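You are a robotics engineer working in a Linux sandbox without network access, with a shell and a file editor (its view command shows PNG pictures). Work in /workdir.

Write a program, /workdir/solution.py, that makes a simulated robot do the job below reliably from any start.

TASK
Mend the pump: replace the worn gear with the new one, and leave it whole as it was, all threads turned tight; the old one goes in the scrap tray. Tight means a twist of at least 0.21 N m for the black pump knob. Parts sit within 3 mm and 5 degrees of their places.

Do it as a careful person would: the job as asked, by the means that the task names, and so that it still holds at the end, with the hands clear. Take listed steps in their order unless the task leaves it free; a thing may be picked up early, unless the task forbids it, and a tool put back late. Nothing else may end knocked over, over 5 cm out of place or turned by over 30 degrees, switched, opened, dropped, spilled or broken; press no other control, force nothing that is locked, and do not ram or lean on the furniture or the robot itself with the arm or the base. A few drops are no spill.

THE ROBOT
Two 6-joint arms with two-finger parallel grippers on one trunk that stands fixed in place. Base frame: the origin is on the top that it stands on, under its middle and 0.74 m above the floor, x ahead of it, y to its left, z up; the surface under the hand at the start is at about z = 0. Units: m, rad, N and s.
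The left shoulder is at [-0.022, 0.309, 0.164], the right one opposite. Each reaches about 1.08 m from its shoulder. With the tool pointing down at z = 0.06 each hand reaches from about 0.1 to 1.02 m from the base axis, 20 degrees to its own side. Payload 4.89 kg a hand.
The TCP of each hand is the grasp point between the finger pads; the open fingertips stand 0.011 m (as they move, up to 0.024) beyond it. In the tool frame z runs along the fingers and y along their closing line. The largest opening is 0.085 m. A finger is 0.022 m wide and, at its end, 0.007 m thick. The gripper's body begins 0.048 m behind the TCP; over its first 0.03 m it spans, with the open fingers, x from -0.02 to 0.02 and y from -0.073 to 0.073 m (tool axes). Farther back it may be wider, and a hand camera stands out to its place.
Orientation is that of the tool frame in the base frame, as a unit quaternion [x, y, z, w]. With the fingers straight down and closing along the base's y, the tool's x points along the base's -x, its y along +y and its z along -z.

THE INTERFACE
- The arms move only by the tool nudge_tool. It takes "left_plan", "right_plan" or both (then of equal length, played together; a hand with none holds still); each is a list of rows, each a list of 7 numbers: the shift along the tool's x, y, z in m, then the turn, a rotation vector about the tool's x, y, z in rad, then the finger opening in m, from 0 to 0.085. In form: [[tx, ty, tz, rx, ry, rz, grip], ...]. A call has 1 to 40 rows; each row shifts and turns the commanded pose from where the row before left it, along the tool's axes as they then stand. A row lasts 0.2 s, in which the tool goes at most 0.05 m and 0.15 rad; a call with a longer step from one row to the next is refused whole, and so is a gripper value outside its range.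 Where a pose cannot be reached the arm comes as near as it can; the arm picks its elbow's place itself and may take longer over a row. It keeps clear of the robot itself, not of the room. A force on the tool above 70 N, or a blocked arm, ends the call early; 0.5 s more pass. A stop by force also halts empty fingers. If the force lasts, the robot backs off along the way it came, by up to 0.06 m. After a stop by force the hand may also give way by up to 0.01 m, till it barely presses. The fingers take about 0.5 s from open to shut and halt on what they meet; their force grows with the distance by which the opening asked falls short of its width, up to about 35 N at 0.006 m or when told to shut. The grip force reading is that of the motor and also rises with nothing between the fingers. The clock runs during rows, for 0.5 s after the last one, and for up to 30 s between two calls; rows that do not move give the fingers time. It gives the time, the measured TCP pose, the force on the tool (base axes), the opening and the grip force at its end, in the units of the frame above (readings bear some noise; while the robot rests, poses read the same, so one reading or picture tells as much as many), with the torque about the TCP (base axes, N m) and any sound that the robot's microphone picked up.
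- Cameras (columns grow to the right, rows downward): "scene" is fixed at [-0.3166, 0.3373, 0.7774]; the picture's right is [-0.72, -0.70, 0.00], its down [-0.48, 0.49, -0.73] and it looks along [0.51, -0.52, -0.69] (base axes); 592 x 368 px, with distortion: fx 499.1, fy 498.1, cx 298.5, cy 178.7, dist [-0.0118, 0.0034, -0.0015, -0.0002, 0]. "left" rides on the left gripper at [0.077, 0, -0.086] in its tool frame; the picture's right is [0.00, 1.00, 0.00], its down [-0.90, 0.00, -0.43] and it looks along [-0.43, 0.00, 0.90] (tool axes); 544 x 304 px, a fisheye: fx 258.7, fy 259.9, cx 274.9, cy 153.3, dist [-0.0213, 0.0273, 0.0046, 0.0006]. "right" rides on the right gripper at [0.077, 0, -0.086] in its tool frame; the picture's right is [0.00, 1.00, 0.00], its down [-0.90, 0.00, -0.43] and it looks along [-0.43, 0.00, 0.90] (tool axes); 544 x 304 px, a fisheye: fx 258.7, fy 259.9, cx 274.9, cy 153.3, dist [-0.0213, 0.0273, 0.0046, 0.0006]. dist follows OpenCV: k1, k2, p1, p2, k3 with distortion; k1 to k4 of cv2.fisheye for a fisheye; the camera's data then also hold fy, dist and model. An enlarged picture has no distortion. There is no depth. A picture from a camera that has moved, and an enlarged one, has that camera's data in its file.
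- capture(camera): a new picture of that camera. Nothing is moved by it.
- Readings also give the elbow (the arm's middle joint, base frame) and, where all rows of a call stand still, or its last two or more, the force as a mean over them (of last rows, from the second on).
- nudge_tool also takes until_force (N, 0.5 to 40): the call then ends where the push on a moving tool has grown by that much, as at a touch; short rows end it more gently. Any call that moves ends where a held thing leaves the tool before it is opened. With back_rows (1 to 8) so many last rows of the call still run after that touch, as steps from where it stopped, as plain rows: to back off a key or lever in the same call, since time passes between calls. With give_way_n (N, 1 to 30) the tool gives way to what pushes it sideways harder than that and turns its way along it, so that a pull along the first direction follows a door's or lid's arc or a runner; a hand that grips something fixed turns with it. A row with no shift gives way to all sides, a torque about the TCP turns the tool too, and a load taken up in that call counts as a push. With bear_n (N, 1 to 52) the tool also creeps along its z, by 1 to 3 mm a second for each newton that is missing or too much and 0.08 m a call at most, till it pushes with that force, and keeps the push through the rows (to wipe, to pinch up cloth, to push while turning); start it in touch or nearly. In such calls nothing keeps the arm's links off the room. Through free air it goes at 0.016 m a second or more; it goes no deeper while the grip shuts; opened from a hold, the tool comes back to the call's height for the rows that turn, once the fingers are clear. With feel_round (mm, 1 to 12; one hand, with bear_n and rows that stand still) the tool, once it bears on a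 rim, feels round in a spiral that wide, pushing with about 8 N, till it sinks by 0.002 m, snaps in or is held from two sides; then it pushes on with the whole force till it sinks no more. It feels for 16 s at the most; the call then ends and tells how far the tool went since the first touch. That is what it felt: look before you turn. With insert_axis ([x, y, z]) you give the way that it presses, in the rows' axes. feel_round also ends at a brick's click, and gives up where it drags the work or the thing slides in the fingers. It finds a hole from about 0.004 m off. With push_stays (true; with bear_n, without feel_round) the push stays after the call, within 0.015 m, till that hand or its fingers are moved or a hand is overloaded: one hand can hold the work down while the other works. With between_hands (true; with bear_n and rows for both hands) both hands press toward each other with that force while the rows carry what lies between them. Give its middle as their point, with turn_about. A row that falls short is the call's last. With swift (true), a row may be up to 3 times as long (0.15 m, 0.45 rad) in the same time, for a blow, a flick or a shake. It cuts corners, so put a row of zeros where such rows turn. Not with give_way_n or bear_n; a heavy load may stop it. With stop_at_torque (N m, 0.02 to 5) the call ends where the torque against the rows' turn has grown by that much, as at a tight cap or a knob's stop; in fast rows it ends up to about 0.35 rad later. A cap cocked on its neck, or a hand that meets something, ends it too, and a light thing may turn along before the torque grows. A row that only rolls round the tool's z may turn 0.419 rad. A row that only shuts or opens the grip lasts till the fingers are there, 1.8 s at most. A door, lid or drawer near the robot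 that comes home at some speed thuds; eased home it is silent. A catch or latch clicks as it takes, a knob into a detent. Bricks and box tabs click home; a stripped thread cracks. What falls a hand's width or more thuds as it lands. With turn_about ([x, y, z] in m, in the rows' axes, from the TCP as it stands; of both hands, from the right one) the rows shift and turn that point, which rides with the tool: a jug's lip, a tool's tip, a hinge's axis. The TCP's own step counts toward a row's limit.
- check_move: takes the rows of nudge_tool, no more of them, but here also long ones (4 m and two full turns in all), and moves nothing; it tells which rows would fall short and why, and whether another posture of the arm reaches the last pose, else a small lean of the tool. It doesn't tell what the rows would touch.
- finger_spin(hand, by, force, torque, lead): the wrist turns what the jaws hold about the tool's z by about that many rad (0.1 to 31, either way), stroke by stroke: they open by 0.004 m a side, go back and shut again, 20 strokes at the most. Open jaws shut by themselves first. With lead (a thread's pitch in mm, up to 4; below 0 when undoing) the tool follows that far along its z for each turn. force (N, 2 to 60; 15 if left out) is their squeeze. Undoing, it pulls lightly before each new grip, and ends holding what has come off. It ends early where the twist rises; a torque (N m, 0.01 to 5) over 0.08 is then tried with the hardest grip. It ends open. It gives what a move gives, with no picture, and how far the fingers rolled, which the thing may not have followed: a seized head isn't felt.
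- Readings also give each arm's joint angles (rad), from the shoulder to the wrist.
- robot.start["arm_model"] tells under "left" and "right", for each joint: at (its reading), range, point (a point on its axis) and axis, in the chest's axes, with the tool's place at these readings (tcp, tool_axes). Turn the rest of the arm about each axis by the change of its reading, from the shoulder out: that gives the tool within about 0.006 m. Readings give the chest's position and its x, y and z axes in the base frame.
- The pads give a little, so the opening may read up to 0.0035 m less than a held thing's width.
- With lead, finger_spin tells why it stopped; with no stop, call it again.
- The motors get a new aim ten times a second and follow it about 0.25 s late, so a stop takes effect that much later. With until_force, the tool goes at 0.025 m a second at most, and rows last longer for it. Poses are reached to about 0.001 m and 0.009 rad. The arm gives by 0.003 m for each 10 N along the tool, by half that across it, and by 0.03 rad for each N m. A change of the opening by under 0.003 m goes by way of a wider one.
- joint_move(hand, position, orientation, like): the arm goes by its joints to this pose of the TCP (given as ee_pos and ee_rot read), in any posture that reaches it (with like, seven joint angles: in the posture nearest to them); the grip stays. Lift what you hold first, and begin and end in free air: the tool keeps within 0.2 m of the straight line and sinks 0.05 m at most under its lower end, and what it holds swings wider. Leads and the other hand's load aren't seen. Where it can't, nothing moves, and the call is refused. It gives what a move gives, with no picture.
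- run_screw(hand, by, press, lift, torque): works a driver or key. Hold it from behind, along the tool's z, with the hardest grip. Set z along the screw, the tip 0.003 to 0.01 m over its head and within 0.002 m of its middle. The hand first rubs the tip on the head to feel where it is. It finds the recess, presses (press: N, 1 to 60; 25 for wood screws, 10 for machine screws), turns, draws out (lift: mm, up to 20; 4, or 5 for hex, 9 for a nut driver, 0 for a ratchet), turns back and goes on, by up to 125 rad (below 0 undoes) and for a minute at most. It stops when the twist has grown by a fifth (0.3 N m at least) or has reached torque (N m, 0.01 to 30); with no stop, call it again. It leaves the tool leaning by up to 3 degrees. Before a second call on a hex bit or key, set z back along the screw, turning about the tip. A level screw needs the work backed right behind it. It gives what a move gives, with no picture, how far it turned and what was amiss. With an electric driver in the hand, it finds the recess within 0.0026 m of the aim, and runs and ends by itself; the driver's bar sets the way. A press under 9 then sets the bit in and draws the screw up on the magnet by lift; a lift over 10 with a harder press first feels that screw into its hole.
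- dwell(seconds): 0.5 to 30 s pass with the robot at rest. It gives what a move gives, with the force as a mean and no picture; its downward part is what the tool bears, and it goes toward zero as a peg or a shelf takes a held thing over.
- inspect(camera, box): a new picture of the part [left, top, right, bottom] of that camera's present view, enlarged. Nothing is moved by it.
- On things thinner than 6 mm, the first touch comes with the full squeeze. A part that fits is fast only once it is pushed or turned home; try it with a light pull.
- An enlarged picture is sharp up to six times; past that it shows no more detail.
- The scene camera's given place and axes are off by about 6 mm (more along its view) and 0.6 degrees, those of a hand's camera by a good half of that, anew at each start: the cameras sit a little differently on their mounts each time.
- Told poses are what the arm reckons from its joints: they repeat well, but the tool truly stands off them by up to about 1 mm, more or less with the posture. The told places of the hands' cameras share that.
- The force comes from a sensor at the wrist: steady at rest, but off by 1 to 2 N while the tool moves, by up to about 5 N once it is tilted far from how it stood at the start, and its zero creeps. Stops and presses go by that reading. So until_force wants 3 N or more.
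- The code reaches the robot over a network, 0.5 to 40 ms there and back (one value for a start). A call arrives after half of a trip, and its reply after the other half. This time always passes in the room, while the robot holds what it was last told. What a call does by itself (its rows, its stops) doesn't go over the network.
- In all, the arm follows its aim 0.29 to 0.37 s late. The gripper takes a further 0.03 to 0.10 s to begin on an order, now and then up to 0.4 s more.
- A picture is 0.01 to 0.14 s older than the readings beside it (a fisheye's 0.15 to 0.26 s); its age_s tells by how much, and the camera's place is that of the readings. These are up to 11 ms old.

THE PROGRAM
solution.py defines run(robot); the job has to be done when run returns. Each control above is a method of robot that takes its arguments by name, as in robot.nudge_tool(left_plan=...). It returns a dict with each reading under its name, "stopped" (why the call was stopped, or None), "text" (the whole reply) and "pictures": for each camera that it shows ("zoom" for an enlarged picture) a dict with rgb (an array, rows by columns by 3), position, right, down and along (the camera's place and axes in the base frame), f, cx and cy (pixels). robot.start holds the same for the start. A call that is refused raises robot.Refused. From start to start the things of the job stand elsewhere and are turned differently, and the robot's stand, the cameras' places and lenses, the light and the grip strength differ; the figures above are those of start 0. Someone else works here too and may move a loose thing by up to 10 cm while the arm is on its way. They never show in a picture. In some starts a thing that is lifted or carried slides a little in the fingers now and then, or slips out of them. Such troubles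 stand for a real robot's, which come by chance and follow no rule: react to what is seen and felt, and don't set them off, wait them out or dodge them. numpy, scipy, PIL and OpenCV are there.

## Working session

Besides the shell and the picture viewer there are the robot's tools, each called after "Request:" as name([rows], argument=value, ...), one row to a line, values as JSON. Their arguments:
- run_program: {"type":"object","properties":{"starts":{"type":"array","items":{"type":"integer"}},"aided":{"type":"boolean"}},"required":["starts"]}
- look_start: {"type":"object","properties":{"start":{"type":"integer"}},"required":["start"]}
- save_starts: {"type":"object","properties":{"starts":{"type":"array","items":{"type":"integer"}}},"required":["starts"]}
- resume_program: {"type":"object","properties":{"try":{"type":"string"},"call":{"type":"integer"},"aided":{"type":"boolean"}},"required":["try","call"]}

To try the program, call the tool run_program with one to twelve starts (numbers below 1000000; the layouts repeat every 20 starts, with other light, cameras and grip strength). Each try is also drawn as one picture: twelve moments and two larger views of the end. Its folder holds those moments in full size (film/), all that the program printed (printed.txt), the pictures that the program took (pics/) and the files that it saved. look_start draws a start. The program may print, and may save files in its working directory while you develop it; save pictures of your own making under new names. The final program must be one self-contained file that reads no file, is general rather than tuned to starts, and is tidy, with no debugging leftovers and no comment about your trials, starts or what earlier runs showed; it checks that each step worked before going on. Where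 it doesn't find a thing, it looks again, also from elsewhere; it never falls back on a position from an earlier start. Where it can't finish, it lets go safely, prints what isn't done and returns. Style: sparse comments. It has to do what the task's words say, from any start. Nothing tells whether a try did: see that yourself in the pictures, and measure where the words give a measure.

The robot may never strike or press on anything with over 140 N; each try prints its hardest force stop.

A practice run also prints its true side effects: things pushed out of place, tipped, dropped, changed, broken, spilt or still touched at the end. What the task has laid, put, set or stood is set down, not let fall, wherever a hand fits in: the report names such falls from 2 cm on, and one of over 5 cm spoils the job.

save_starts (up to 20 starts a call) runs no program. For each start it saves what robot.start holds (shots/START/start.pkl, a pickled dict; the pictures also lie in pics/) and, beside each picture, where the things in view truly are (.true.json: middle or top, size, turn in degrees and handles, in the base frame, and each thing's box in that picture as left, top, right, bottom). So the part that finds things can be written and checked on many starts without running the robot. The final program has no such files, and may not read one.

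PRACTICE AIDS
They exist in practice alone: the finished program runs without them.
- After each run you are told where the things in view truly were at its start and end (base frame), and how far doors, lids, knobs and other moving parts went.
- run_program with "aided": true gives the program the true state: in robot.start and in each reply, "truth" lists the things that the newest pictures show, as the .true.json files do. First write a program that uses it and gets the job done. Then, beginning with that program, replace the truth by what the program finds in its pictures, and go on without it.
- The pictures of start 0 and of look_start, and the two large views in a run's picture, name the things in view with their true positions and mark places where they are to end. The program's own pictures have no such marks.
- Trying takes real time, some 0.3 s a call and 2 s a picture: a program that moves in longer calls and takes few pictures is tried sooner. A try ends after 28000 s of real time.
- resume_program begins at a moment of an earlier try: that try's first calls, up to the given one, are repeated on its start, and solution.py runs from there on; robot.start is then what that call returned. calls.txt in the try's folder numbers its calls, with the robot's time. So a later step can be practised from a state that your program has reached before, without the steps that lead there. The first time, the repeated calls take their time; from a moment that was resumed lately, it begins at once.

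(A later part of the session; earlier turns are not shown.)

```bash
cd /workdir && wc -l src/* && cat build.sh && cat src/c_arm.py
```

```text
  109 src/a_head.py
  284 src/b2_scene.py
  375 src/b_vision.py
  181 src/c_arm.py
  437 src/d_bench.py
  366 src/e_job.py
 1752 total
#!/bin/bash
cd /workdir; cat src/a_head.py src/b_vision.py src/b2_scene.py src/c_arm.py src/d_bench.py $(ls src/d2_*.py 2>/dev/null) src/e_job.py "$@" > solution.py; python -m pyflakes solution.py 2>/dev/null | head; python -c "import ast;ast.parse(open('solution.py').read())"; wc -l solution.py
FLIP = np.array([-1.0, 1.0, -1.0])
WRIST, LINK = 0.242 * UP, 0.055
SHOULDER_Z, SHOULDER_OUT, UPPER_ARM, FOREARM = 0.164, 0.138, 0.425, 0.392


class Arm:
    """One arm. Its poses are those of the hand frame: z up the fingers, x away from the camera."""

    def __init__(self, robot, side):
        self.robot, self.side = robot, side
        self.sign = 1 if side == "right" else -1
        model = robot.start["arm_model"][side]
        self.base = np.array(model["point"][0])
        self.roll_limit = model["range"][6][1] - 0.12
        self.rest = frame([0.33, -0.3 * self.sign, 0.6])
        self.shoulder_at_rest = self.base + SHOULDER_OUT * heading(self.bearing(self.rest) + self.sign * PI / 2)
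        self.lens, self.mount = robot.start["pictures"][side], np.zeros(6)
        self.opening, self.tint = 0.085, None
        self.load = self.offset = self.grip = None
        self.read(robot.start)
        self.aim = self.pose.copy()

    def read(self, reply):
        def get(key):
            return np.array(reply[f"{self.side}_{key}"])

        self.pose = frame(get("ee_pos"))
        self.pose[:3, :3] = Rot.from_quat(get("ee_rot")).as_matrix() * FLIP
        self.gap, self.joints = float(get("finger_gap")), get("joint angles")
        self.pressed, self.stopped = np.linalg.norm(get("contact_force")) > 15, reply["stopped"]

    def unwound(self, T):
        """T's yaw, counted the way the wrist now stands."""
        now = self.sign * (self.joints[0] - self.joints[6])
        return now + wrap(yaw_of(T) - now)

    def bearing(self, T):
        """The direction in which the arm points with its hand at T."""
        d = apply(T, WRIST) - self.base
        return np.arctan2(d[1], d[0]) - self.sign * np.arcsin(min(1, 0.133 / np.hypot(d[0], d[1])))

    def yaw_range(self, T):
        return self.bearing(T) + self.roll_limit * np.array([-1, 1])

    def links(self, T):
        """The centres of balls of radius LINK that hold the wrist and the end of the forearm."""
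        back = -heading(self.bearing(T))
        across = np.cross(UP, back)
        wrist = apply(T, WRIST)
        joint = wrist + 0.1 * unit(np.cross(across, T[:3, 2]))
        forearm = joint + 0.13 * self.sign * across
        return np.array([apply(T, 0.65 * WRIST), wrist, apply(T, 1.1 * WRIST), joint, (joint + forearm) / 2, forearm,
                         forearm + 0.1 * back + 0.03 * UP])

    def elbow(self, T):
        way = heading(self.bearing(T))
        d = self.links(T)[5] - self.base - SHOULDER_Z * UP
        span = np.hypot(d @ way, d[2])
        bend = np.arccos(np.clip((UPPER_ARM ** 2 + span ** 2 - FOREARM ** 2) / (2 * UPPER_ARM * span), -1, 1))
        return self.base + way * UPPER_ARM * np.cos(np.arctan2(d[2], d @ way) + bend)

    def may_reach(self, T):
        """Whether T is within the wrist's travel, and not behind the arm's base."""
        return abs(self.bearing(T)) < 1.7 and abs(wrap(yaw_of(T) - self.bearing(T))) < self.roll_limit + 0.01

    def yaw_for(self, T, before):
        low, high = self.yaw_range(T)
        options = yaw_of(T) + 2 * PI * np.arange(-1, 2)
        return min(options, key=lambda a: abs(a - before) + 100 * max(low - a, a - high, 0))

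    def upright_at(self, p, yaw):
        """The upright hand at p, turned as near to this unwound yaw as the wrist allows."""
        return frame(p, np.clip(yaw, *self.yaw_range(frame(p))))

    def row(self, step):
        return [*map(float, step[:3] * FLIP), *map(float, step[3:6] * FLIP), self.opening]

    def still(self, count=1):
        return [self.row(np.zeros(6))] * count

    def poses(self, path, stride, turn):
        """The steps from the commanded pose through the path."""
        A, a = self.aim, self.unwound(self.aim)
        for B in path:
            b = self.yaw_for(B, a)
            lean_a, lean_b = (Rot.from_matrix((frame(0, -y) @ T)[:3, :3]).as_rotvec() for T, y in ((A, a), (B, b)))
            n = int(max(1, np.ceil(np.linalg.norm(pos(B) - pos(A)) / stride),
                        np.ceil((abs(b - a) + np.linalg.norm(lean_b - lean_a)) / turn)))
            for t in np.arange(1, n + 1) / n:
                yield moved(frame(pos(A) + t * (pos(B) - pos(A)), a + t * (b - a)),
                            np.r_[0, 0, 0, lean_a + t * (lean_b - lean_a)])
            A, a = B, b

    def rows(self, path, stride=0.04, turn=0.14):
        poses = [self.aim, *self.poses(path, stride, turn)]
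        return [self.row(step_between(A, B)) for A, B in zip(poses, poses[1:])]

    def roll(self, angle, rise=0.0, rate=0.4):
        n = int(abs(angle) / rate) + 1
        return [self.row(np.array([0, 0, rise, 0, 0, angle]) / n)] * n

    def play(self, rows, **options):
        """Run the rows and keep track of the commanded pose; True if nothing stopped them."""
        for i in range(0, len(rows), 40):
            self.read(self.robot.nudge_tool(**{self.side + "_plan": rows[i:i + 40]}, **options))
            for row in rows[i:i + 40]:
                self.aim = moved(self.aim, np.array(row[:6]) * np.tile(FLIP, 2))
            stopped = self.stopped
            if stopped or "bear_n" in options:
                self.resync()
            if self.load and not self.holds(self.grip.width):
                self.lose_load()
            if stopped:
                return False
        return True

    def lose_load(self):
        part, self.load = self.load, None
        self.go(self.pose)
        if self.holds(self.grip.width):
            self.load = part
            return
        part.pose = self.pose @ self.offset
        raise Slipped(part)

    def resync(self):
        """Take the measured pose for the commanded one wherever they have clearly parted."""
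        d = step_between(self.aim, self.pose)
        self.aim = moved(self.aim, d * (np.abs(d) > [0.001, 0.001, 0.0005, 0.02, 0.02, 0.02]))

    def go(self, *path, stride=0.04, settle=2):
        """Move through free air, and learn from the rest pose where the commanded one lies."""
        slack = np.array([0.0006] * 3 + [0.007] * 3)
        for way in (path, path[-1:]):
            done = self.play(self.rows(way, stride) + self.still(settle)) and not self.pressed
            d = step_between(self.aim, self.pose)
            self.aim = moved(self.aim, d - 0.7 * np.clip(d, -slack, slack))
            miss = np.linalg.norm(pos(self.pose) - pos(path[-1]))
            if not done or not 0.0015 < miss < 0.02:
                break
        return done and miss < 0.006

    def can(self, path):
        try:
            reply = self.robot.check_move(**{self.side + "_plan": self.rows(path, 4.0, 1.6)})
        except self.robot.Refused:
            return False
        return "short" not in reply["text"]

        self.opening = float(opening)
        self.play(self.still())

    def holds(self, width):
        return -0.005 < self.gap - width < 0.003

    def feel(self, goal, force):
        """Move slowly to the goal; True if it touched something on the way."""
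        return not self.play(self.rows([goal], 0.005), until_force=force)

    def view(self, picture):
        if self.tint is None:
            self.tint = table_tint(np.asarray(picture["rgb"])[..., :3])
        return View(picture, self.mount, self.pose, self.gap, self.tint)

    def capture(self):
        return self.view(self.robot.capture(camera=self.side)["pictures"][self.side])

    def zoom(self, centre, radius):
        """Enlarged picture of a ball."""
        v = apply(inv(self.pose), centre) * FLIP - [0.077, 0, -0.086]
        x, y, z = v[1], v @ [-0.902, 0, -0.431], v @ [-0.431, 0, 0.902]
        r = np.hypot(x, y) + 1e-9
        size = np.array(np.shape(self.lens["rgb"])[1::-1])
        middle = self.lens["f"] * np.arctan2(r, z) / r * np.array([x, y]) + [self.lens["cx"], self.lens["cy"]]
        middle = np.clip(middle, 0, size)
        half = max(self.lens["f"] * radius / np.linalg.norm(v), 30)
        box = np.r_[np.maximum(middle - half, 0), np.minimum(middle + half, size)]
        return self.view(self.robot.inspect(camera=self.side, box=[int(b) for b in box])["pictures"]["zoom"])
```

```bash
cd /workdir && cat src/a_head.py && cat src/d_bench.py
```

```text
"""Mend the gear pump: open it, scrap the worn gear, fit the new one, close and tighten it."""
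from functools import lru_cache

import cv2
import numpy as np
from scipy.ndimage import gaussian_filter1d, map_coordinates, maximum_filter1d
from scipy.optimize import least_squares
from scipy.spatial.transform import Rotation as Rot

PI = np.pi
UP = np.array([0.0, 0.0, 1.0])

# The pump: distances from its middle and heights over the table.
STUD_OUT, GEAR_OUT = 0.051, 0.0164
CHAMBER_Z, HOUSING_Z, COVER_Z, STUD_Z = 0.030, 0.046, 0.070, 0.085
PITCH, THREAD_LENGTH = 0.001, 0.0065
TRAY_FLOOR = 0.004


class Failed(Exception):
    """The job cannot go on."""


class Slipped(Exception):
    """The part has left the fingers."""


def frame(p, yaw=0.0):
    T = np.eye(4)
    T[:3, :3] = Rot.from_rotvec([0, 0, yaw]).as_matrix()
    T[:3, 3] = p
    return T


def moved(T, step):
    """T shifted and turned along its own axes."""
    D = np.eye(4)
    D[:3, :3] = Rot.from_rotvec(step[3:6]).as_matrix()
    D[:3, 3] = step[:3]
    return T @ D


def shifted(T, d):
    return frame(d) @ T


def pitched(T, angle):
    return moved(T, [0, 0, 0, 0, angle, 0])


def apply(T, X):
    return X @ T[:3, :3].T + T[:3, 3]


inv = np.linalg.inv


def pos(T):
    return T[:3, 3].copy()


def yaw_of(T):
    return np.arctan2(T[1, 0] - T[0, 1], T[0, 0] + T[1, 1])


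def tilt_of(T):
    return np.arccos(np.clip(T[2, 2], -1, 1))


def wrap(a, period=2 * PI):
    return (a + period / 2) % period - period / 2


def unit(v):
    return v / (np.linalg.norm(v) + 1e-12)


def heading(a):
    return np.array([np.cos(a), np.sin(a), 0.0])


def apart(a, b):
    return np.hypot(a[0] - b[0], a[1] - b[1])


def cheapest(options):
    """The choice with the least cost among (cost, choice) pairs, or None."""
    return min(options, key=lambda option: option[0], default=(0, None))[1]


def step_between(A, B):
    D = inv(A) @ B
    return np.r_[pos(D), Rot.from_matrix(D[:3, :3]).as_rotvec()]


def backed(T, d):
    """The hand drawn back along its fingers."""
    return moved(T, [0, 0, d, 0, 0, 0])


def at_height(T, z):
    return shifted(T, (z - T[2, 3]) * UP)


def turned_near(T, yaw, period):
    """The level pose that looks like T and is nearest to this yaw."""
    return frame(pos(T), yaw + wrap(yaw_of(T) - yaw, period))


LEANS = (0.0, 0.3, -0.25, 0.5, -0.45, 0.7, -0.6, 0.9, 1.1)
AIMS = [(x, back) for back in (0.014, 0.018) for x in (0.0, -0.005, 0.005)] + [(-0.005, 0.022), (0.005, 0.022)]
ROOM, SHUT = 0.016, 0.002
SLID = np.array([1e-6, 0.0005, 0.006, 1e-6, 1e-6, 0.05])
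ASKEW = np.array([0.003, 0.001, 0.004, 0.01, 0.06, 0.05])


@lru_cache(maxsize=None)
def hand_points(opening):
    """Points on the fingers, the palm and the camera."""
    w, tip = opening / 2, 1.8 * opening ** 2 - 0.0245
    side = np.array([(0.011, w, 0.014), (0.011, w, tip), (0.011, w + 0.008, tip), (0.011, w + 0.012, tip + 0.024),
                     (0.014, w + 0.025, 0.02), (0.02, w + 0.035, 0.035), (0.02, 0.073, 0.048), (0.02, 0, 0.048)])
    side = np.vstack([np.linspace(a, b, int(np.linalg.norm(b - a) / 0.008) + 2)[:-1] for a, b in zip(side, side[1:])])
    return np.vstack([side * [a, b, 1] for a in (-1, -0.33, 0.33, 1) for b in (-1, 1)]
                     + [[(x, y, z) for y in (-0.04, 0, 0.04)]
                        for x, z in ((-0.105, 0.07), (-0.08, 0.07), (-0.05, 0.07), (0.04, 0.075), (0.042, 0.11))])


def hover(T):
    return backed(shifted(T, 0.04 * UP), 0.022)


class Grip:
    """A way to pinch a part: the hand's pose, and its poses for putting the part down at the origin."""

    def __init__(self, pose, hand, handle, width, rests):
        self.hand, self.handle, self.width = hand, handle, width
        self.opening = width + (0.014 if width > 0.05 else 0.02)
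        hands = [(rest, rest @ inv(pose) @ hand) for rest in rests]
        self.rests = [(rest, T) for rest, T in hands
                      if tilt_of(T) < 1.15 and apply(T, hand_points(width))[:, 2].min() > 0.0015]


class Bench:
    """The two arms among the things on the table: reaching, finding, taking and setting down."""

    def __init__(self, robot):
        self.arms = [Arm(robot, side) for side in ("right", "left")]
        self.main, self.helper = self.arms
        self.table, self.things, self.located, self.bumps = None, [], None, 0

    def others(self, part):
        return [thing for thing in self.things if thing is not part]

    def other_arm(self, arm):
        return self.helper if arm is self.main else self.main

    @staticmethod
    def bulk(arm, opening=None):
        """Points on the hand and its load."""
        X = hand_points(opening or arm.opening or arm.grip.width)
        return np.vstack([X, apply(arm.offset, arm.load.shape.points)]) if arm.load else X

    def room(self, arm, T, opening=None):
        """How far the hand, its load, the wrist and the elbow would be from leaflet, walls and the idle arm."""
        if self.table is None:
            return 1.0 if T[2, 3] > 0.3 else 0.0
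        X = apply(T, self.bulk(arm, opening))
        return min(self.table.room(X).min(), apart(X.T, self.other_arm(arm).shoulder_at_rest).min() - LINK - 0.01,
                   self.table.room(arm.links(T) - LINK * UP).min() - LINK + 0.005,
                   self.table.corner[1] - arm.elbow(T)[1])

    def clearance(self, arm, T, opening, part):
        """How far the open hand and the wrist would be from all but the part; the rough room map counts for less."""
        X, links = apply(T, hand_points(opening)), arm.links(T)
        room = self.room(arm, T, opening)
        return min([0.002 + 0.4 * room, links[:, 2].min() - LINK - 0.01]
                   + [min(thing.distance(X).min(), thing.distance(links).min() - LINK) for thing in self.others(part)])

    def arc(self, arm, stations, floor):
        """The lowest path by way of the stations that takes the hand and its load over the things, or None."""
        line, X = [arm.aim, *arm.poses(stations, 0.005, 0.04)], self.bulk(arm)
        skyline = Skyline(self.others(arm.load), 0.008 if arm.load else 0.016)
        margin, ball = 0.012 if arm.load else 0.025, np.c_[disc(0.04)[::8], np.full(6, -LINK)]
        gaps = [min(skyline.gap(apply(T, X)), skyline.gap(arm.links(T)[:, None] + ball)) for T in line]
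        z = maximum_filter1d([max(T[2, 3] + max(margin - gap, 0), floor) for T, gap in zip(line, gaps)], 3)
        z = np.minimum(np.maximum.accumulate(z), np.maximum.accumulate(z[::-1])[::-1])
        run = np.arange(len(line)) * 0.005
        z = (z - 3 * np.abs(run[:, None] - run)).max(1)
        corners = cv2.approxPolyDP(np.c_[run, z].astype(np.float32), 0.002, False)[:, 0, 0] / 0.005
        turns = [len(list(arm.poses(stations[:k], 0.005, 0.04))) for k in range(1, len(stations))]
        path = [at_height(line[i], z[i]) for i in sorted({*np.round(corners).astype(int), *turns})]
        least = min(ROOM, self.room(arm, line[0]), self.room(arm, line[-1])) - 0.002
        if any(self.room(arm, at_height(T, h)) < least for T, h in zip(line[4::4], z[4::4])):
            return None
        return path + [stations[-1]]

    def way_out(self, arm, T):
        """The pose in which a hand that leans low over the table comes upright, as a path; else an empty one."""
        if tilt_of(T) < 0.15 or T[2, 3] > 0.3:
            return []
        P = np.linspace(pos(T), apply(T, WRIST), 9)
        P[:, 2] = max(T[2, 3], 0.16)
        ease = np.min([0 * P[:, 0], apart(P.T, (0, 0)) - 0.16, self.table.room(P) - 0.09]
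                      + [apart(P.T, one.base) - 0.27 for one in self.arms], 0)
        return [arm.upright_at(P[np.argmax(ease)], arm.yaw_for(T, 0))]

    def straighten(self, arm):
        way = self.way_out(arm, arm.aim)
        if way:
            arm.go(*(self.arc(arm, way, 0) or way), stride=0.02, settle=1)

    def route(self, arm, goal, *then, low=False):
        """A clear path to the goal that the arm can go, and can go on from and come out of again; or None."""
        last = (goal, *then)[-1]
        if not arm.may_reach(goal) or min(apart(apply(last, WRIST), one.base) for one in self.arms) < 0.19:
            return None
        out = self.way_out(arm, last)
        then = [*then, shifted(last, 0.05 * UP), *out] if out else list(then)
        if min(self.room(arm, T) for T in (goal, *then)) < (-0.004 if then else ROOM):
            return None
        yaw, refusals = arm.unwound(arm.aim), 0
        via = [0.25, -0.1 * arm.sign, min(arm.aim[2, 3], goal[2, 3])]
        detours = [], [arm.upright_at(via, yaw), arm.upright_at(via, arm.yaw_for(goal, yaw))]
        for floor in (0.0,) if low else (0.0, 0.155) if arm.load else (0.085, 0.36):
            for k in range(refusals, 2):
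                path = self.arc(arm, detours[k] + [goal], floor)
                if path and arm.can(path + then):
                    return path
                refusals = k + 1 if path else refusals
        return None

    def reach(self, arm, goal, *then, low=False):
        """Go to the goal if the arm can, and can go on from there; draw back if it meets something."""
        self.make_way(arm)
        self.straighten(arm)
        path, start = self.route(arm, goal, *then, low=low), pos(arm.pose)
        if path and not arm.go(*path, stride=0.02 if arm.load else 0.045):
            arm.go(shifted(arm.pose, 0.03 * (UP + unit((start - pos(arm.pose)) * [1, 1, 0]))), stride=0.02)
            self.bumps += 1
            if self.bumps > 3:
                raise Failed(f"the {arm.side} arm keeps being stopped on its way")
            return False
        return path is not None

    def travel(self, arm, goal, *then):
        if not self.reach(arm, goal, *then):
            raise Failed(f"the {arm.side} arm has no clear way")

    def make_way(self, arm):
        other = self.other_arm(arm)
        if np.linalg.norm(pos(other.pose) - pos(other.rest)) > 0.03:
            self.straighten(other)
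            home_side = other.upright_at([0.33, -0.24 * other.sign, 0.42], other.unwound(other.aim))
            path = self.route(other, home_side) or [at_height(other.aim, max(0.32, other.aim[2, 3])), home_side]
            if not any(other.go(*way, other.rest, stride=0.049) for way in (path, [home_side])):
                raise Failed(f"the {other.side} arm cannot make way")

    def overviews(self, order=(0, 0, 1, 1, 0, 1)):
        """Pictures of the whole table, by the main arm (0) and the helper (1), each from a new lookout."""
        lookouts = [iter([(0.24, 0.28), (0.03, 0.45), (-0.15, 0.4)]) for _ in self.arms]
        for k in order:
            arm, (y, lean) = (self.main, self.helper)[k], next(lookouts[k])
            arm.opening = 0.085
            if self.reach(arm, pitched(frame([0.33, -y * arm.sign, 0.42]), lean)):
                yield arm.capture()

    def look(self, arm, part, reach=0.02):
        """Find the upright part close to where it is thought to be."""
        shape = part.shape
        view = arm.zoom(apply(part.pose, shape.top * UP), shape.radius + reach)
        score, pose = match(view, shape, pos(part.pose), reach)
        support, pose = refine(view, shape, pose)
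        if score < 0.6 or support < 0.5:
            return False
        part.pose = turned_near(pose, yaw_of(part.pose), shape.period)
        return True

    def views_round(self, spot, part):
        """Slanting close views of a spot from several sides."""
        arm, skyline = self.main, Skyline(self.others(part), 0)
        arm.opening = 0.085
        yaws = arm.bearing(frame(spot)) + np.linspace(-2.5, 2.5, 5)
        if arm.unwound(arm.aim) > yaws[2]:
            yaws = yaws[::-1]
        views = []
        for back, up, turn in ((0.11, 0.15, 0), (0.06, 0.2, 0.6), (0.2, 0.3, 0)):
            yaws = yaws[::-1] if views else yaws
            for yaw in yaws[:5 if len(views) < 3 else 0] + turn:
                T = frame(spot + up * UP - back * heading(yaw), yaw)
                sight = np.linspace(spot, apply(T, np.array([-0.077, 0, 0.086])), 40)[4:]
                if len(views) < 4 and skyline.gap(sight) > 0 and self.reach(arm, T):
                    views.append(arm.zoom(spot, 1.6 * part.shape.radius + 0.025))
        return views

    def likely_spots(self, part, unmoved):
        """Where to look closely for a lost part, the likeliest first."""
        last, views, tried = part.middle(), [], []
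        if unmoved:
            yield last
        for view in self.overviews((0, 0, 0, 1, 1)):
            views.append(view)
            found = spots(views, part.shape, self.others(part), self.table) if len(views) > 1 else []
            found = [f for f in found if min(apart(f[0], arm.base) for arm in self.arms) > 0.1]
            for spot, strength in sorted(found, key=lambda f: apart(f[0], last) - f[1])[:len(views) - 1]:
                if strength - apart(spot, last) > 0.4 - 0.15 * len(views) and all(apart(spot, p) > 0.03 for p in tried):
                    tried.append(spot)
                    yield spot
            if len(views) == 2 and part.home is not None and apart(pos(part.home), last) < 0.1:
                yield apply(part.home, part.shape.middle)

    def examine(self, part, spot):
        """The (support, pose) of the part in close views of the spot."""
        views, others = self.views_round(spot, part), self.others(part)
        if len(views) < 2:
            return 0, None
        support, pose = fit_freely(views, part.shape, spot, others)
        return support * all(thing.distance(apply(pose, part.shape.middle)) > 0 for thing in others), pose

    def locate(self, part, unmoved=False):
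        """Find the part anywhere, however it lies."""
        shape, length = part.shape, part.pose[:3, 0]
        for spot in self.likely_spots(part, unmoved):
            support, pose = self.examine(part, spot)
            if 0.45 < support < 0.72:
                support, pose = max((support, pose), self.examine(part, apply(pose, shape.middle)), key=lambda f: f[0])
            if support > 0.58:
                break
        else:
            raise Failed(f"the {shape.name} was not found")
        alike = [pose @ frame(0, spin) for spin in np.arange(0, 2 * PI, shape.period)]
        self.settle(part, max(alike, key=lambda T: T[:3, 0] @ length))
        self.located = part
        if part.upright() and part.home is not None:
            d = pos(part.pose) - pos(part.home)
            if np.hypot(d[0], d[1]) < 0.004 and -0.005 < d[2] < 0.011:
                part.pose = part.home

    def settle(self, part, pose):
        """Give the part this pose, put right by what it must be resting on."""
        part.pose = part.shape.levelled(pose)
        gap = Skyline(self.others(part), 0).gap(part.points())
        if abs(gap) < 0.005:
            part.pose = shifted(part.pose, -gap * UP)

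    def handles(self, part):
        """The part's handles, turned every way that the fingers could close on them."""
        axis = part.pose[:3, 2] + 1e-3 * self.main.aim[:3, 0]
        level = np.cross(UP, axis) @ part.pose[:3, :3]
        spins = np.arctan2(-level[0], level[1]) + np.arange(12) * PI / 6 if part.shape.round else (0, PI)
        for rank, (handle, width) in enumerate(part.shape.handles):
            for spin in spins:
                turned = frame(pos(handle), spin) @ shifted(handle, -pos(handle))
                if abs((part.pose @ turned)[2, 1]) < 0.7:
                    yield turned, width, rank

    def best_grip(self, part, pivot, handle, width, rests):
        """The (cost, grip) with the fingers along the pivot's z that leads nearest to upright, or None."""
        found = []
        for k, (out, back) in enumerate(AIMS):
            T = moved(pivot, [out, 0, back, 0, 0, 0])
            X = apply(T, hand_points(width))
            if X[:, 2].min() < 0.0015 or part.distance(apply(T, hand_points(width + 0.01))).min() < 0.002:
                continue
            grip = Grip(part.pose, T, handle, width, rests)
            if grip.rests and min(thing.distance(X).min() for thing in self.others(part)) > 0.0005:
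                rest, hand = grip.rests[0]
                found.append((3 * part.shape.disorder(rest) + tilt_of(T) + 0.5 * tilt_of(hand) + 0.05 * k, grip))
                if rest is rests[0]:
                    break
        return min(found, key=lambda f: f[0], default=None)

    def grips(self, part, arms, leans):
        """The (arm, grip) that leave room for the hand, the best first."""
        options = []
        for handle, width, rank in self.handles(part):
            pivot, rests = part.pose @ handle, part.shape.rests(handle)
            y = pivot[:3, 1].copy()
            x = unit(np.cross(y, UP))
            pivot[:3, :3] = np.c_[x, y, np.cross(x, y)]
            found = [self.best_grip(part, pitched(pivot, lean), handle, width, rests) for lean in leans]
            for cost, grip in filter(None, found):
                if self.clearance(arms[0], grip.hand, grip.opening, part) < 0.002:
                    grip.opening, cost = width + 0.009, cost + 0.3
                for arm in arms:
                    gap = self.clearance(arm, grip.hand, grip.opening, part)
                    turn = abs(wrap(yaw_of(grip.hand) - yaw_of(arm.aim if part.shape.round else part.pose)))
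                    cramped = max(0, 0.25 - apart(apply(grip.hand, WRIST), arm.base))
                    if gap > 0.0005:
                        options.append((cost + 0.15 * rank + abs(y[2]) + 0.1 * turn + 20 * max(0, 0.012 - gap)
                                        + 15 * cramped + (arm is self.helper), arm, grip))
        return [option[1:] for option in sorted(options, key=lambda option: option[0])]

    def hover_over(self, part, way):
        ways = [way] if way else [([self.main], [0.0])] * bool(part.upright()) + [(self.arms, LEANS)]
        for arms, leans in ways:
            for arm, grip in self.grips(part, arms, leans)[:120]:
                arm.opening = grip.opening
                if self.reach(arm, hover(grip.hand), grip.hand):
                    return arm, grip
        return None, None

    def pick(self, part, way=None):
        """Pick the part up, in the way (arms, leans) if one is given; returns the arm and whether the grip is exact."""
        force = 12
        for _ in range(7):
            if not part.upright() and self.located is not part:
                self.locate(part, unmoved=True)
            before, (arm, grip) = part.pose, self.hover_over(part, way)
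            exact = arm and (part.pose is part.home or part.upright() and self.look(arm, part))
            if exact:
                turn = 0.0 if part.shape.round else wrap(yaw_of(part.pose) - yaw_of(before))
                grip.hand = frame(pos(part.pose), turn) @ shifted(grip.hand, -pos(before))
                if apart(pos(before), pos(part.pose)) > 0.01 or abs(turn) > 0.15:
                    continue
            trusted, self.located = exact or self.located is part, None
            if trusted and not arm:
                self.drag(part)
                self.locate(part, unmoved=True)
            elif not (trusted and self.grasp(arm, part, grip)):
                self.locate(part)
            elif self.lift(arm, force):
                return arm, exact
            else:
                self.release(arm)
                force = min(force + 12, 36)
        raise Failed(f"the {part.shape.name} could not be picked up")

    def drag(self, part):
        """Draw a part that leaves no room for a grip into the open, with the shut fingertips on top of it."""
        X, skyline = part.points(), Skyline(self.others(part), 0)
        swept = X + np.array([0.02, 0.05])[:, None, None, None] * SPOKES[:, None]
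        ease = np.min([self.table.room(swept), self.table.margin(swept), skyline.margin(swept)]
                      + [apart(swept.T, arm.base).T - 0.2 for arm in self.arms], (0, 3)).sum(0)
        d, top = 0.05 * SPOKES[np.argmax(ease)], np.r_[part.middle()[:2], X[:, 2].max()]
        for lean in (0.0, 0.3, 0.55):
            for arm in self.arms:
                hands = [backed(pitched(frame(top, yaw), lean), 0.024) for yaw in np.arange(12) * PI / 6]
                gaps = [min(self.clearance(arm, shifted(T, s * d), SHUT, part) for s in (0, 1)) for T in hands]
                for gap, T in sorted(zip(gaps, hands), key=lambda pair: -pair[0]):
                    arm.opening = SHUT
                    if gap > 0.003 and self.reach(arm, shifted(T, 0.04 * UP), T, shifted(T, d)):
                        arm.feel(shifted(T, -0.015 * UP), 4)
                        arm.play(arm.still(3) + arm.rows([shifted(arm.aim, d)], 0.004), bear_n=12)
                        arm.opening = 3 * SHUT
                        arm.go(shifted(arm.aim, 0.05 * UP), stride=0.025)
                        part.pose = shifted(part.pose, d)
                        return
        raise Failed(f"the {part.shape.name} is out of reach")

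    def grasp(self, arm, part, grip):
        """Come down on the part from the hover and shut the fingers."""
        above = shifted(grip.hand, 0.04 * UP)
        arm.go(above, settle=1)
        if not arm.feel(grip.hand, 7) and arm.go(grip.hand):
            arm.set_grip(0)
            if arm.holds(grip.width):
                arm.load, arm.grip, arm.offset = part, grip, inv(arm.pose) @ part.pose
                arm.offset[1, 3] -= (arm.offset @ grip.handle)[1, 3]
                return True
            arm.set_grip(grip.opening)
        arm.go(above, stride=0.02)
        return False

    def lift(self, arm, force):
        """Lift the load by feel until it is clear; False if it sticks."""
        start, X = arm.aim, apply(arm.pose @ arm.offset, arm.load.shape.points)
        rise = max(0.012 - Skyline(self.others(arm.load), 0.006).gap(X), 0.008)
        if arm.feel(shifted(start, rise * UP), force):
            arm.go(start, stride=0.01)
            return False
        return True

    def look_at_load(self, arm):
        """Measure how the upright load sits in the fingers, which it may have slid in."""
        shape, pose = arm.load.shape, arm.pose @ arm.offset
        view = arm.zoom(apply(pose, (shape.top - 0.004) * UP), shape.radius + 0.012)
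        for freedom, enough in ((SLID, 0.75), (ASKEW, 0.55)):
            fits = [refine(view, shape, shifted(pose, -sag * UP), freedom, (0.004, 0.002, 0.0007, 0.0004),
                           backed(arm.pose, -0.012)) for sag in (0.0, 0.005, 0.01)]
            support, found = max(fits, key=lambda fit: fit[0] + 0.1 * (fit is fits[0]))
            if support > enough:
                arm.offset = inv(arm.pose) @ found
                return True
        return False

    def can_let_go(self, arm, T, width, part):
        return self.clearance(arm, T, width + 0.014, part) > 0.008

    def release(self, arm):
        arm.load = None
        arm.set_grip(min(arm.grip.width + 0.014, arm.grip.opening))
        arm.go(shifted(arm.aim, 0.05 * UP), stride=0.025)

    def set_down(self, arm, hands, low=False):
        """Put the load down with the hand at the first of these poses that it can reach and that meets the ground."""
        part, taken, refusals = arm.load, [], 0
        for T in hands:
            place = T @ arm.offset
            if refusals > 60 or any(apart(pos(place), p) < 0.05 for p in taken):
                continue
            if not self.can_let_go(arm, T, arm.grip.width, part):
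                continue
            if not self.reach(arm, shifted(T, 0.036 * UP), T, low=low):
                refusals += 1
                continue
            if arm.feel(shifted(T, -0.008 * UP), 4.5) and arm.pose[2, 3] < T[2, 3] + 0.012:
                self.settle(part, place)
                self.release(arm)
                return True
            taken.append(pos(place))
            arm.go(shifted(T, 0.046 * UP))
        return False

    def free_places(self, arm, hand, toward, shunned):
        """Where the hand, turned any way, puts its load on the bare table within easy reach; the best first."""
        part, skyline = arm.load, Skyline(self.others(arm.load), 0)
        P = np.array([[x, y, 0] for x in np.arange(0.08, 0.6, 0.01) for y in np.arange(-0.6, 0.6, 0.01)])
        spans = np.array([apart(P.T, one.base) for one in (self.main, self.helper, arm)])
        P = P[(spans.min(0) > 0.26) & (spans[[0, 2]].max(0) < 0.72) & (apart(P.T, (0, 0)) > 0.125)]
        hand = shifted(hand, -apply(hand @ arm.offset, part.shape.points)[:, 2].min() * UP)
        wanted, options = 0.025 if tilt_of(hand @ arm.offset) < 0.1 else 0.06, []
        way = apart(P.T, pos(arm.pose)) + 0.7 * apart(P.T, toward) + 2.5 * np.maximum(0.25 - apart(P.T, (0, 0)), 0)
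        way = way + sum(0.3 * (apart(P.T, p) < 0.07) for p in shunned)
        yaw = np.clip(arm.unwound(arm.aim), *(arm.yaw_range(arm.aim) + [0.45, -0.45]))
        for turn in np.arange(-3, 5) * PI / 4:
            T = frame(0, yaw - yaw_of(hand) + turn) @ hand
            X = P[:, None] + apply(T @ arm.offset, part.shape.points[::3]) * [1, 1, 0]
            margin = np.min([self.table.margin(X), self.table.room(X + 0.1 * UP) - 0.03, skyline.margin(X)], (0, 2))
            turning = 0.1 * abs(turn - 2) if len(shunned) > 1 else 0.04 * abs(turn)
            cost = way + turning + 8 * np.maximum(wanted - margin, 0)
            options += [(c, p, T) for c, p, m in zip(cost, P, margin) if m > 0.012]
        tried = []
        for _, p, T in sorted(options, key=lambda option: option[0]):
            if len(tried) < 400 and all(T is not other or apart(p, q) > 0.025 for q, other in tried):
                tried.append((p, T))
                if any(self.room(self.main, frame(p + 0.03 * UP, yaw_of(T) + a), 0.07) > ROOM for a in (0, PI)):
                    yield shifted(T, p)

    def set_aside(self, arm, toward, shunned=()):
        """Put the load on the table, not far from a thing that it has to go to, as upright as the grip allows."""
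        if not any(self.set_down(arm, self.free_places(arm, hand, pos(toward.pose), shunned), low)
                   for _, hand in arm.grip.rests for low in (True, False)):
            raise Failed(f"there is no free place for the {arm.load.shape.name}")
```

```bash
cd /workdir && cat src/e_job.py
```

```text
KNOB_GRIP_Z = 0.029
TWIST_AT_SEAT, TWISTS_WHEN_TIGHT = 0.15, (0.5, 0.35)


class Job(Bench):
    def __init__(self, robot):
        super().__init__(robot)
        self.todo = [("find the pump, the new gear and the tray", self.survey),
                     ("take off the first knob", lambda: self.remove_knob(self.knobs[0])),
                     ("take off the second knob", lambda: self.remove_knob(self.knobs[1])),
                     ("take off the cover", lambda: self.clear_off(self.cover)),
                     ("find the worn gear", self.find_worn_gear),
                     ("put the worn gear in the tray", self.scrap_gear),
                     ("fit the new gear", self.fit_gear),
                     ("fit the cover", self.fit_cover),
                     ("fit and tighten the first knob", lambda: self.fit_knob(self.knobs[0])),
                     ("fit and tighten the second knob", lambda: self.fit_knob(self.knobs[1])),
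                     ("check the result", self.check_result)]

    def work(self):
        slips = 0
        while self.todo:
            try:
                self.todo[0][1]()
                self.todo.pop(0)
            except Slipped as slip:
                slips += 1
                if slips > 12:
                    raise Failed("the parts keep slipping from the fingers")
                self.after_slip(slip.args[0])

    def after_slip(self, part):
        for arm in self.arms:
            if arm.opening == 0:
                arm.go(shifted(arm.aim, 0.05 * UP), stride=0.025)
        self.locate(part)

    def withdraw(self):
        for arm in self.arms:
            if arm.load:
                self.set_aside(arm, self.pump)
            elif arm.opening == 0:
                arm.set_grip(min(arm.gap + 0.012, 0.085))
            if arm.aim[2, 3] < 0.22:
                arm.go(at_height(arm.aim, 0.22))

    def survey(self):
        for arm in self.arms:
            arm.go(at_height(arm.aim, 0.42), settle=0)
        views = []
        for view in self.overviews():
            views.append(view)
            if len(views) < 3:
                continue
            poses = pump_sighting(views), sighting(views, TRAY), sighting(views, NEW_GEAR)
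            if all(pose is not None for pose in poses):
                self.pump, self.tray, self.new_gear = map(Thing, (PUMP, TRAY, NEW_GEAR), poses)
                self.things = [self.pump, self.tray, self.new_gear, Thing(CLOSED_PUMP, self.pump.pose)]
                self.table = Table(views, self.things)
                if self.measure_pump():
                    return
        raise Failed("the pump, the tray or the new gear was not found")

    def serves_pump(self, arm):
        """Whether the arm can turn its hand through the wrist's whole travel on both knobs."""
        for end in (-1, 1):
            p = apply(self.pump.pose, np.array([end * STUD_OUT, 0, COVER_Z + KNOB_GRIP_Z]))
            low, high = arm.yaw_range(frame(p))
            self.make_way(arm)
            if not self.route(arm, frame(p + 0.05 * UP, low), *(frame(p, a) for a in np.linspace(low, high, 3))):
                return False
        return True

    def measure_pump(self):
        """Look at the knobs from all round, which also tells how the camera sits on the hand."""
        arm = next((arm for arm in self.arms if self.serves_pump(arm)), None)
        if arm is None:
            return False
        self.main, self.helper = arm, self.other_arm(arm)
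        middle, views = pos(self.pump.pose), []
        for yaw, x, y, z in ((0, 0.03, 0, 0.27), (0, 0.05, 0.04, 0.145), (1, 0, 0, 0.15), (2, 0.02, -0.04, 0.145),
                             (-1, 0.02, 0, 0.15)):
            pose = moved(frame(middle + z * UP, arm.sign * yaw * PI / 2), [x, arm.sign * y, 0, 0, 0, 0])
            if len(views) < 4 and self.reach(arm, pose):
                views.append(arm.zoom(middle + STUD_Z * UP, 0.075))
        if len(views) < 3:
            return False
        guess = [moved(self.pump.pose, [end * STUD_OUT, 0, COVER_Z, 0, 0, 0]) for end in (-1, 1)]
        mount, poses, supports = calibrate(views, KNOB, guess)
        a, b = pos(poses[0]), pos(poses[1])
        if np.median(supports) < 0.6 or abs(apart(a, b) - 2 * STUD_OUT) > 0.002:
            return False
        arm.mount = mount
        self.pump.pose = frame((a + b) / 2 * [1, 1, 0], np.arctan2(*(b - a)[1::-1]))
        yaw = min(yaw_of(self.pump.pose) + np.array([0, PI]),
                  key=lambda yaw: abs(wrap(yaw - np.mean(arm.yaw_range(self.pump.pose)))))
        self.pump.pose = frame(pos(self.pump.pose), yaw)
        self.knobs = [Thing(KNOB, T, T) for T in poses]
        home = shifted(self.pump.pose, HOUSING_Z * UP)
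        self.cover, self.worn_gear = Thing(COVER, home, home), None
        self.things[3:] = [*self.knobs, self.cover]
        self.heights = {knob: 0.0 for knob in self.knobs}
        return True

    def knob_grip(self, knob, way):
        """The hand on a knob on its stud at the start of a stroke, and the stroke's angle."""
        p = pos(knob.home) + (self.heights[knob] + KNOB_GRIP_Z) * UP
        low, high = self.main.yaw_range(frame(p))
        return frame(p, low if way > 0 else high), way * (high - low)

    def come_to_knob(self, knob, way):
        arm, hand = self.main, self.knob_grip(knob, way)[0]
        arm.opening = KNOB.width + 0.012
        self.travel(arm, backed(hand, 0.045))
        if arm.feel(hand, 7):
            raise Failed("something is in the way at a knob")

    def regrip_knob(self, knob, way):
        """Turn the open fingers back and shut them on the knob again; returns the stroke's angle."""
        arm = self.main
        hand, angle = self.knob_grip(knob, way)
        arm.opening = KNOB.width + 0.012
        arm.play(arm.still() + arm.roll(arm.yaw_for(hand, 0) - arm.unwound(arm.aim)))
        arm.go(hand, settle=1)
        arm.set_grip(0)
        if not arm.holds(KNOB.width):
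            raise Failed("a knob is not on its stud")
        handle = KNOB.handles[0][0]
        arm.grip = Grip(np.eye(4), frame(KNOB_GRIP_Z * UP), handle, KNOB.width, KNOB.rests(handle))
        return angle

    def on_thread(self):
        """A light pull tells whether the thread holds the knob."""
        arm, z = self.main, self.main.pose[2, 3]
        arm.play(arm.rows([at_height(arm.aim, z + 0.0035)]) + arm.still(3))
        return arm.pose[2, 3] < z + 0.0017

    def unscrew(self, knob):
        """Undo the knob and lift it off its stud."""
        arm = self.main
        self.come_to_knob(knob, 1)
        for _ in range(20):
            angle = self.regrip_knob(knob, 1)
            rise = min(angle / (2 * PI) * PITCH, THREAD_LENGTH + 0.0005 - self.heights[knob])
            arm.play(arm.roll(angle, rise))
            self.heights[knob] += rise
            if self.heights[knob] < THREAD_LENGTH - PITCH or self.on_thread():
                continue
            arm.load, arm.offset = knob, frame(-KNOB_GRIP_Z * UP)
            if self.lift(arm, 8):
                return
            arm.load = None
        raise Failed("a knob does not come off")

    def clear_off(self, part):
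        """See that the loose part ends on the table, clear of the pump."""
        for _ in range(4):
            if self.pump.distance(part.points()).min() > 0.008 and part.points()[:, 2].min() < 0.01:
                return
            self.set_aside(self.pick(part)[0], self.pump)
        raise Failed(f"the {part.shape.name} could not be laid aside")

    def remove_knob(self, knob):
        if knob.pose is knob.home:
            self.unscrew(knob)
            self.set_aside(self.main, self.pump)
        self.clear_off(knob)

    def gear_in_chamber(self, shape, ends):
        """Look straight down into the chamber for a gear of this colour; returns its pose or None."""
        arm, found = self.main, []
        for turn, back in ((0, 0.07), (-arm.sign * PI / 2, 0.07), (0, 0.05)):
            for end in ends:
                place = moved(self.pump.pose, [end * GEAR_OUT, 0, CHAMBER_Z, 0, 0, 0])
                if self.reach(arm, moved(moved(place, [0, 0, 0.095, 0, 0, turn]), [back, 0, 0, 0, 0, 0])):
                    gear = Thing(shape, place)
                    if self.look(arm, gear, 0.005) and apart(pos(gear.pose), pos(place)) < 0.002:
                        return gear.pose
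        return None

    def find_worn_gear(self):
        pose = self.gear_in_chamber(WORN_GEAR, (-1, 1))
        if pose is None:
            raise Failed("the worn gear was not seen in the pump")
        self.worn_gear, self.new_gear.home = Thing(WORN_GEAR, pose, pose), pose
        opposite = pos(pose) + 2 * (pos(self.pump.pose) - pos(pose)) * [1, 1, 0]
        self.things += [self.worn_gear, Thing(DRIVE_GEAR, frame(opposite))]

    def scrap_gear(self):
        gear, way = self.worn_gear, None
        for _ in range(5):
            if (np.abs(apply(inv(self.tray.pose), gear.middle())) < [0.05, 0.035, 0.025]).all():
                return
            arm = self.pick(gear, way)[0]
            if self.put_in_tray(arm):
                return
            if arm.load:
                self.set_aside(arm, self.tray)
            self.find_tray()
            way = self.way_to_tray()
        raise Failed("the worn gear could not be put in the tray")

    def tray_floor(self):
        return shifted(self.tray.pose, TRAY_FLOOR * UP)

    def way_to_tray(self):
        """The arm and the lean of its hand with which a gear can be stood in the tray."""
        gear = Thing(WORN_GEAR, self.tray_floor())
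        for lean in (lean for lean in LEANS if lean >= 0):
            for arm in sorted(self.arms, key=lambda arm: apart(arm.base, pos(self.tray.pose))):
                self.make_way(arm)
                hands = [grip.hand for _, grip in self.grips(gear, [arm], [lean])
                         if self.can_let_go(arm, grip.hand, grip.width, gear)]
                if any(self.route(arm, shifted(T, 0.04 * UP), T) for T in hands[:6]):
                    return [arm], [lean]
        raise Failed("the tray is out of reach")

    def find_tray(self):
        views = []
        for view in self.overviews():
            views.append(view)
            pose = sighting(views, TRAY)
            if pose is not None and len(views) > 1:
                self.tray.pose = pose
                return
        raise Failed("the tray was not found")

    def redness_round(self, arm, place, radius):
        """The share of red on a small circle round the place."""
        view = arm.capture()
        X = pos(place) + np.c_[disc(radius), np.zeros(48)]
        uv = view.project(X[view.sees(X)])
        return map_coordinates(colours(view)["red"], uv.T[::-1], order=0).sum() / max(len(uv), 1)

    def put_in_tray(self, arm):
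        floor = self.tray_floor()
        hands = [frame(pos(floor), yaw_of(arm.aim) - yaw_of(hand) + turn) @ hand
                 for _, hand in arm.grip.rests[:1] for turn in sorted(np.arange(-17, 19) * PI / 18, key=abs)]
        return self.set_down(arm, hands) and self.redness_round(arm, floor, 0.032) > 0.5

    def fetch(self, part):
        """Have the part upright in the main hand, if need be by way of handier places and attitudes."""
        places = []
        for _ in range(9):
            arm, exact = self.pick(part)
            square = tilt_of(arm.offset) < 0.03 and apart(pos(arm.offset), (0, 0)) < 0.008
            if arm is self.main and exact and square and arm.grip.width == part.shape.width:
                return
            places.append(part.middle())
            self.set_aside(arm, self.pump, places)
            if not exact:
                self.locate(part, unmoved=True)
        raise Failed(f"the {part.shape.name} could not be gripped square")

    def over_seat(self, part, place, yaw):
        """The hand, near this yaw, that has its load in the place."""
        offset = frame(pos(self.main.offset), yaw_of(self.main.offset))
        if part.shape is KNOB:
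            return frame(pos(place) - apply(frame(0, yaw), pos(offset)), yaw)
        return turned_near(place, yaw + yaw_of(offset), part.shape.period) @ inv(offset)

    def seat(self, part, place, yaws, depth):
        """Lower the load into its place, depth deep, with the hand near one of these yaws; True when it is down."""
        arm = self.main
        for _ in range(2):
            for yaw in yaws:
                T = self.over_seat(part, place, yaw)
                if self.reach(arm, shifted(T, (depth + 0.014) * UP), T):
                    break
            else:
                return False
            if not self.look_at_load(arm) or tilt_of(arm.offset) > 0.06:
                return False
            T = self.over_seat(part, place, yaw)
            arm.go(shifted(T, (depth + 0.004) * UP), stride=0.02)
            touched = arm.feel(shifted(T, -0.005 * UP), 6)
            if arm.pose[2, 3] > T[2, 3] + 0.004:
                if part.shape is NEW_GEAR:
                    arm.play(arm.roll(0.3, rate=0.04) + arm.roll(-0.6, rate=0.04) + arm.roll(0.3, rate=0.04), bear_n=6)
                arm.play(arm.still(3), bear_n=10, feel_round=4)
            if touched and abs(arm.pose[2, 3] - T[2, 3]) < 0.004:
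                return True
            arm.feel(at_height(arm.aim, T[2, 3] + depth + 0.014), 30)
        return False

    def fit(self, part, place, yaws, depth):
        for _ in range(4):
            self.fetch(part)
            if self.seat(part, place, yaws(), depth):
                part.pose = part.home
                return
            self.set_aside(self.main, self.pump)
            self.locate(part, unmoved=True)
        raise Failed(f"the {part.shape.name} does not go into its place")

    def fit_gear(self):
        gear, yaw = self.new_gear, yaw_of(self.pump.pose)
        self.fit(gear, gear.home, lambda: [yaw], HOUSING_Z - CHAMBER_Z)
        self.release(self.main)
        end = np.sign(apply(inv(self.pump.pose), pos(gear.home))[0])
        if self.gear_in_chamber(NEW_GEAR, [end]) is None:
            raise Failed("the new gear is not seen in its chamber")

    def fit_cover(self):
        def yaws():
            return yaw_of(self.cover.home) - yaw_of(self.main.offset) + np.array([0, PI])

        self.fit(self.cover, self.cover.home, yaws, STUD_Z - HOUSING_Z)
        self.release(self.main)

    def screw_down(self, knob):
        """Turn the knob until it bears on the cover; False if it does not run down its thread."""
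        arm, turns = self.main, 0.0
        for _ in range(11):
            angle = self.regrip_knob(knob, -1)
            fall = min(-angle / (2 * PI) * PITCH, self.heights[knob])
            push = arm.rows([backed(arm.aim, -0.001)]) if turns < 2 or not fall else []
            before = arm.unwound(arm.pose)
            free = arm.play(push + arm.roll(angle, -fall, 0.4 if turns < 5 else 0.2), stop_at_torque=TWIST_AT_SEAT)
            turns += (before - arm.unwound(arm.pose)) / (2 * PI)
            self.heights[knob] = max(THREAD_LENGTH - turns * PITCH, 0)
            if not free:
                return turns * PITCH > 0.7 * THREAD_LENGTH
        self.heights[knob] = THREAD_LENGTH
        return False

    def tighten(self, knob):
        arm = self.main
        for twist in TWISTS_WHEN_TIGHT:
            self.regrip_knob(knob, -1)
            if not arm.play(arm.roll(-1.0, rate=0.05), stop_at_torque=twist):
                return True
        return False

    def fit_knob(self, knob):
        arm, loose = self.main, shifted(knob.home, THREAD_LENGTH * UP)
        for _ in range(3):
            self.heights[knob] = THREAD_LENGTH
            if knob.pose is knob.home:
                self.come_to_knob(knob, -1)
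            else:
                self.fit(knob, loose, lambda: [yaw_of(arm.aim), arm.bearing(loose)], STUD_Z - loose[2, 3])
                arm.load = None
            tight = self.screw_down(knob) and self.tighten(knob)
            self.release(arm)
            if tight:
                return
            self.remove_knob(knob)
        raise Failed("a knob could not be turned tight")

    def check_result(self):
        arm = self.main
        self.travel(arm, frame(pos(self.pump.pose) + 0.16 * UP))
        for knob in self.knobs:
            if not self.look(arm, knob, 0.008) or apart(pos(knob.pose), pos(knob.home)) > 0.002:
                raise Failed("a knob does not sit right")


def run(robot):
    job = Job(robot)
    for step in (job.work, job.withdraw):
        try:
            step()
        except Exception as why:
            print(f"Stopped ({type(why).__name__}): {why}")
    print("Not done: " + "; ".join(name for name, _ in job.todo) if job.todo else "The pump is mended.")
```

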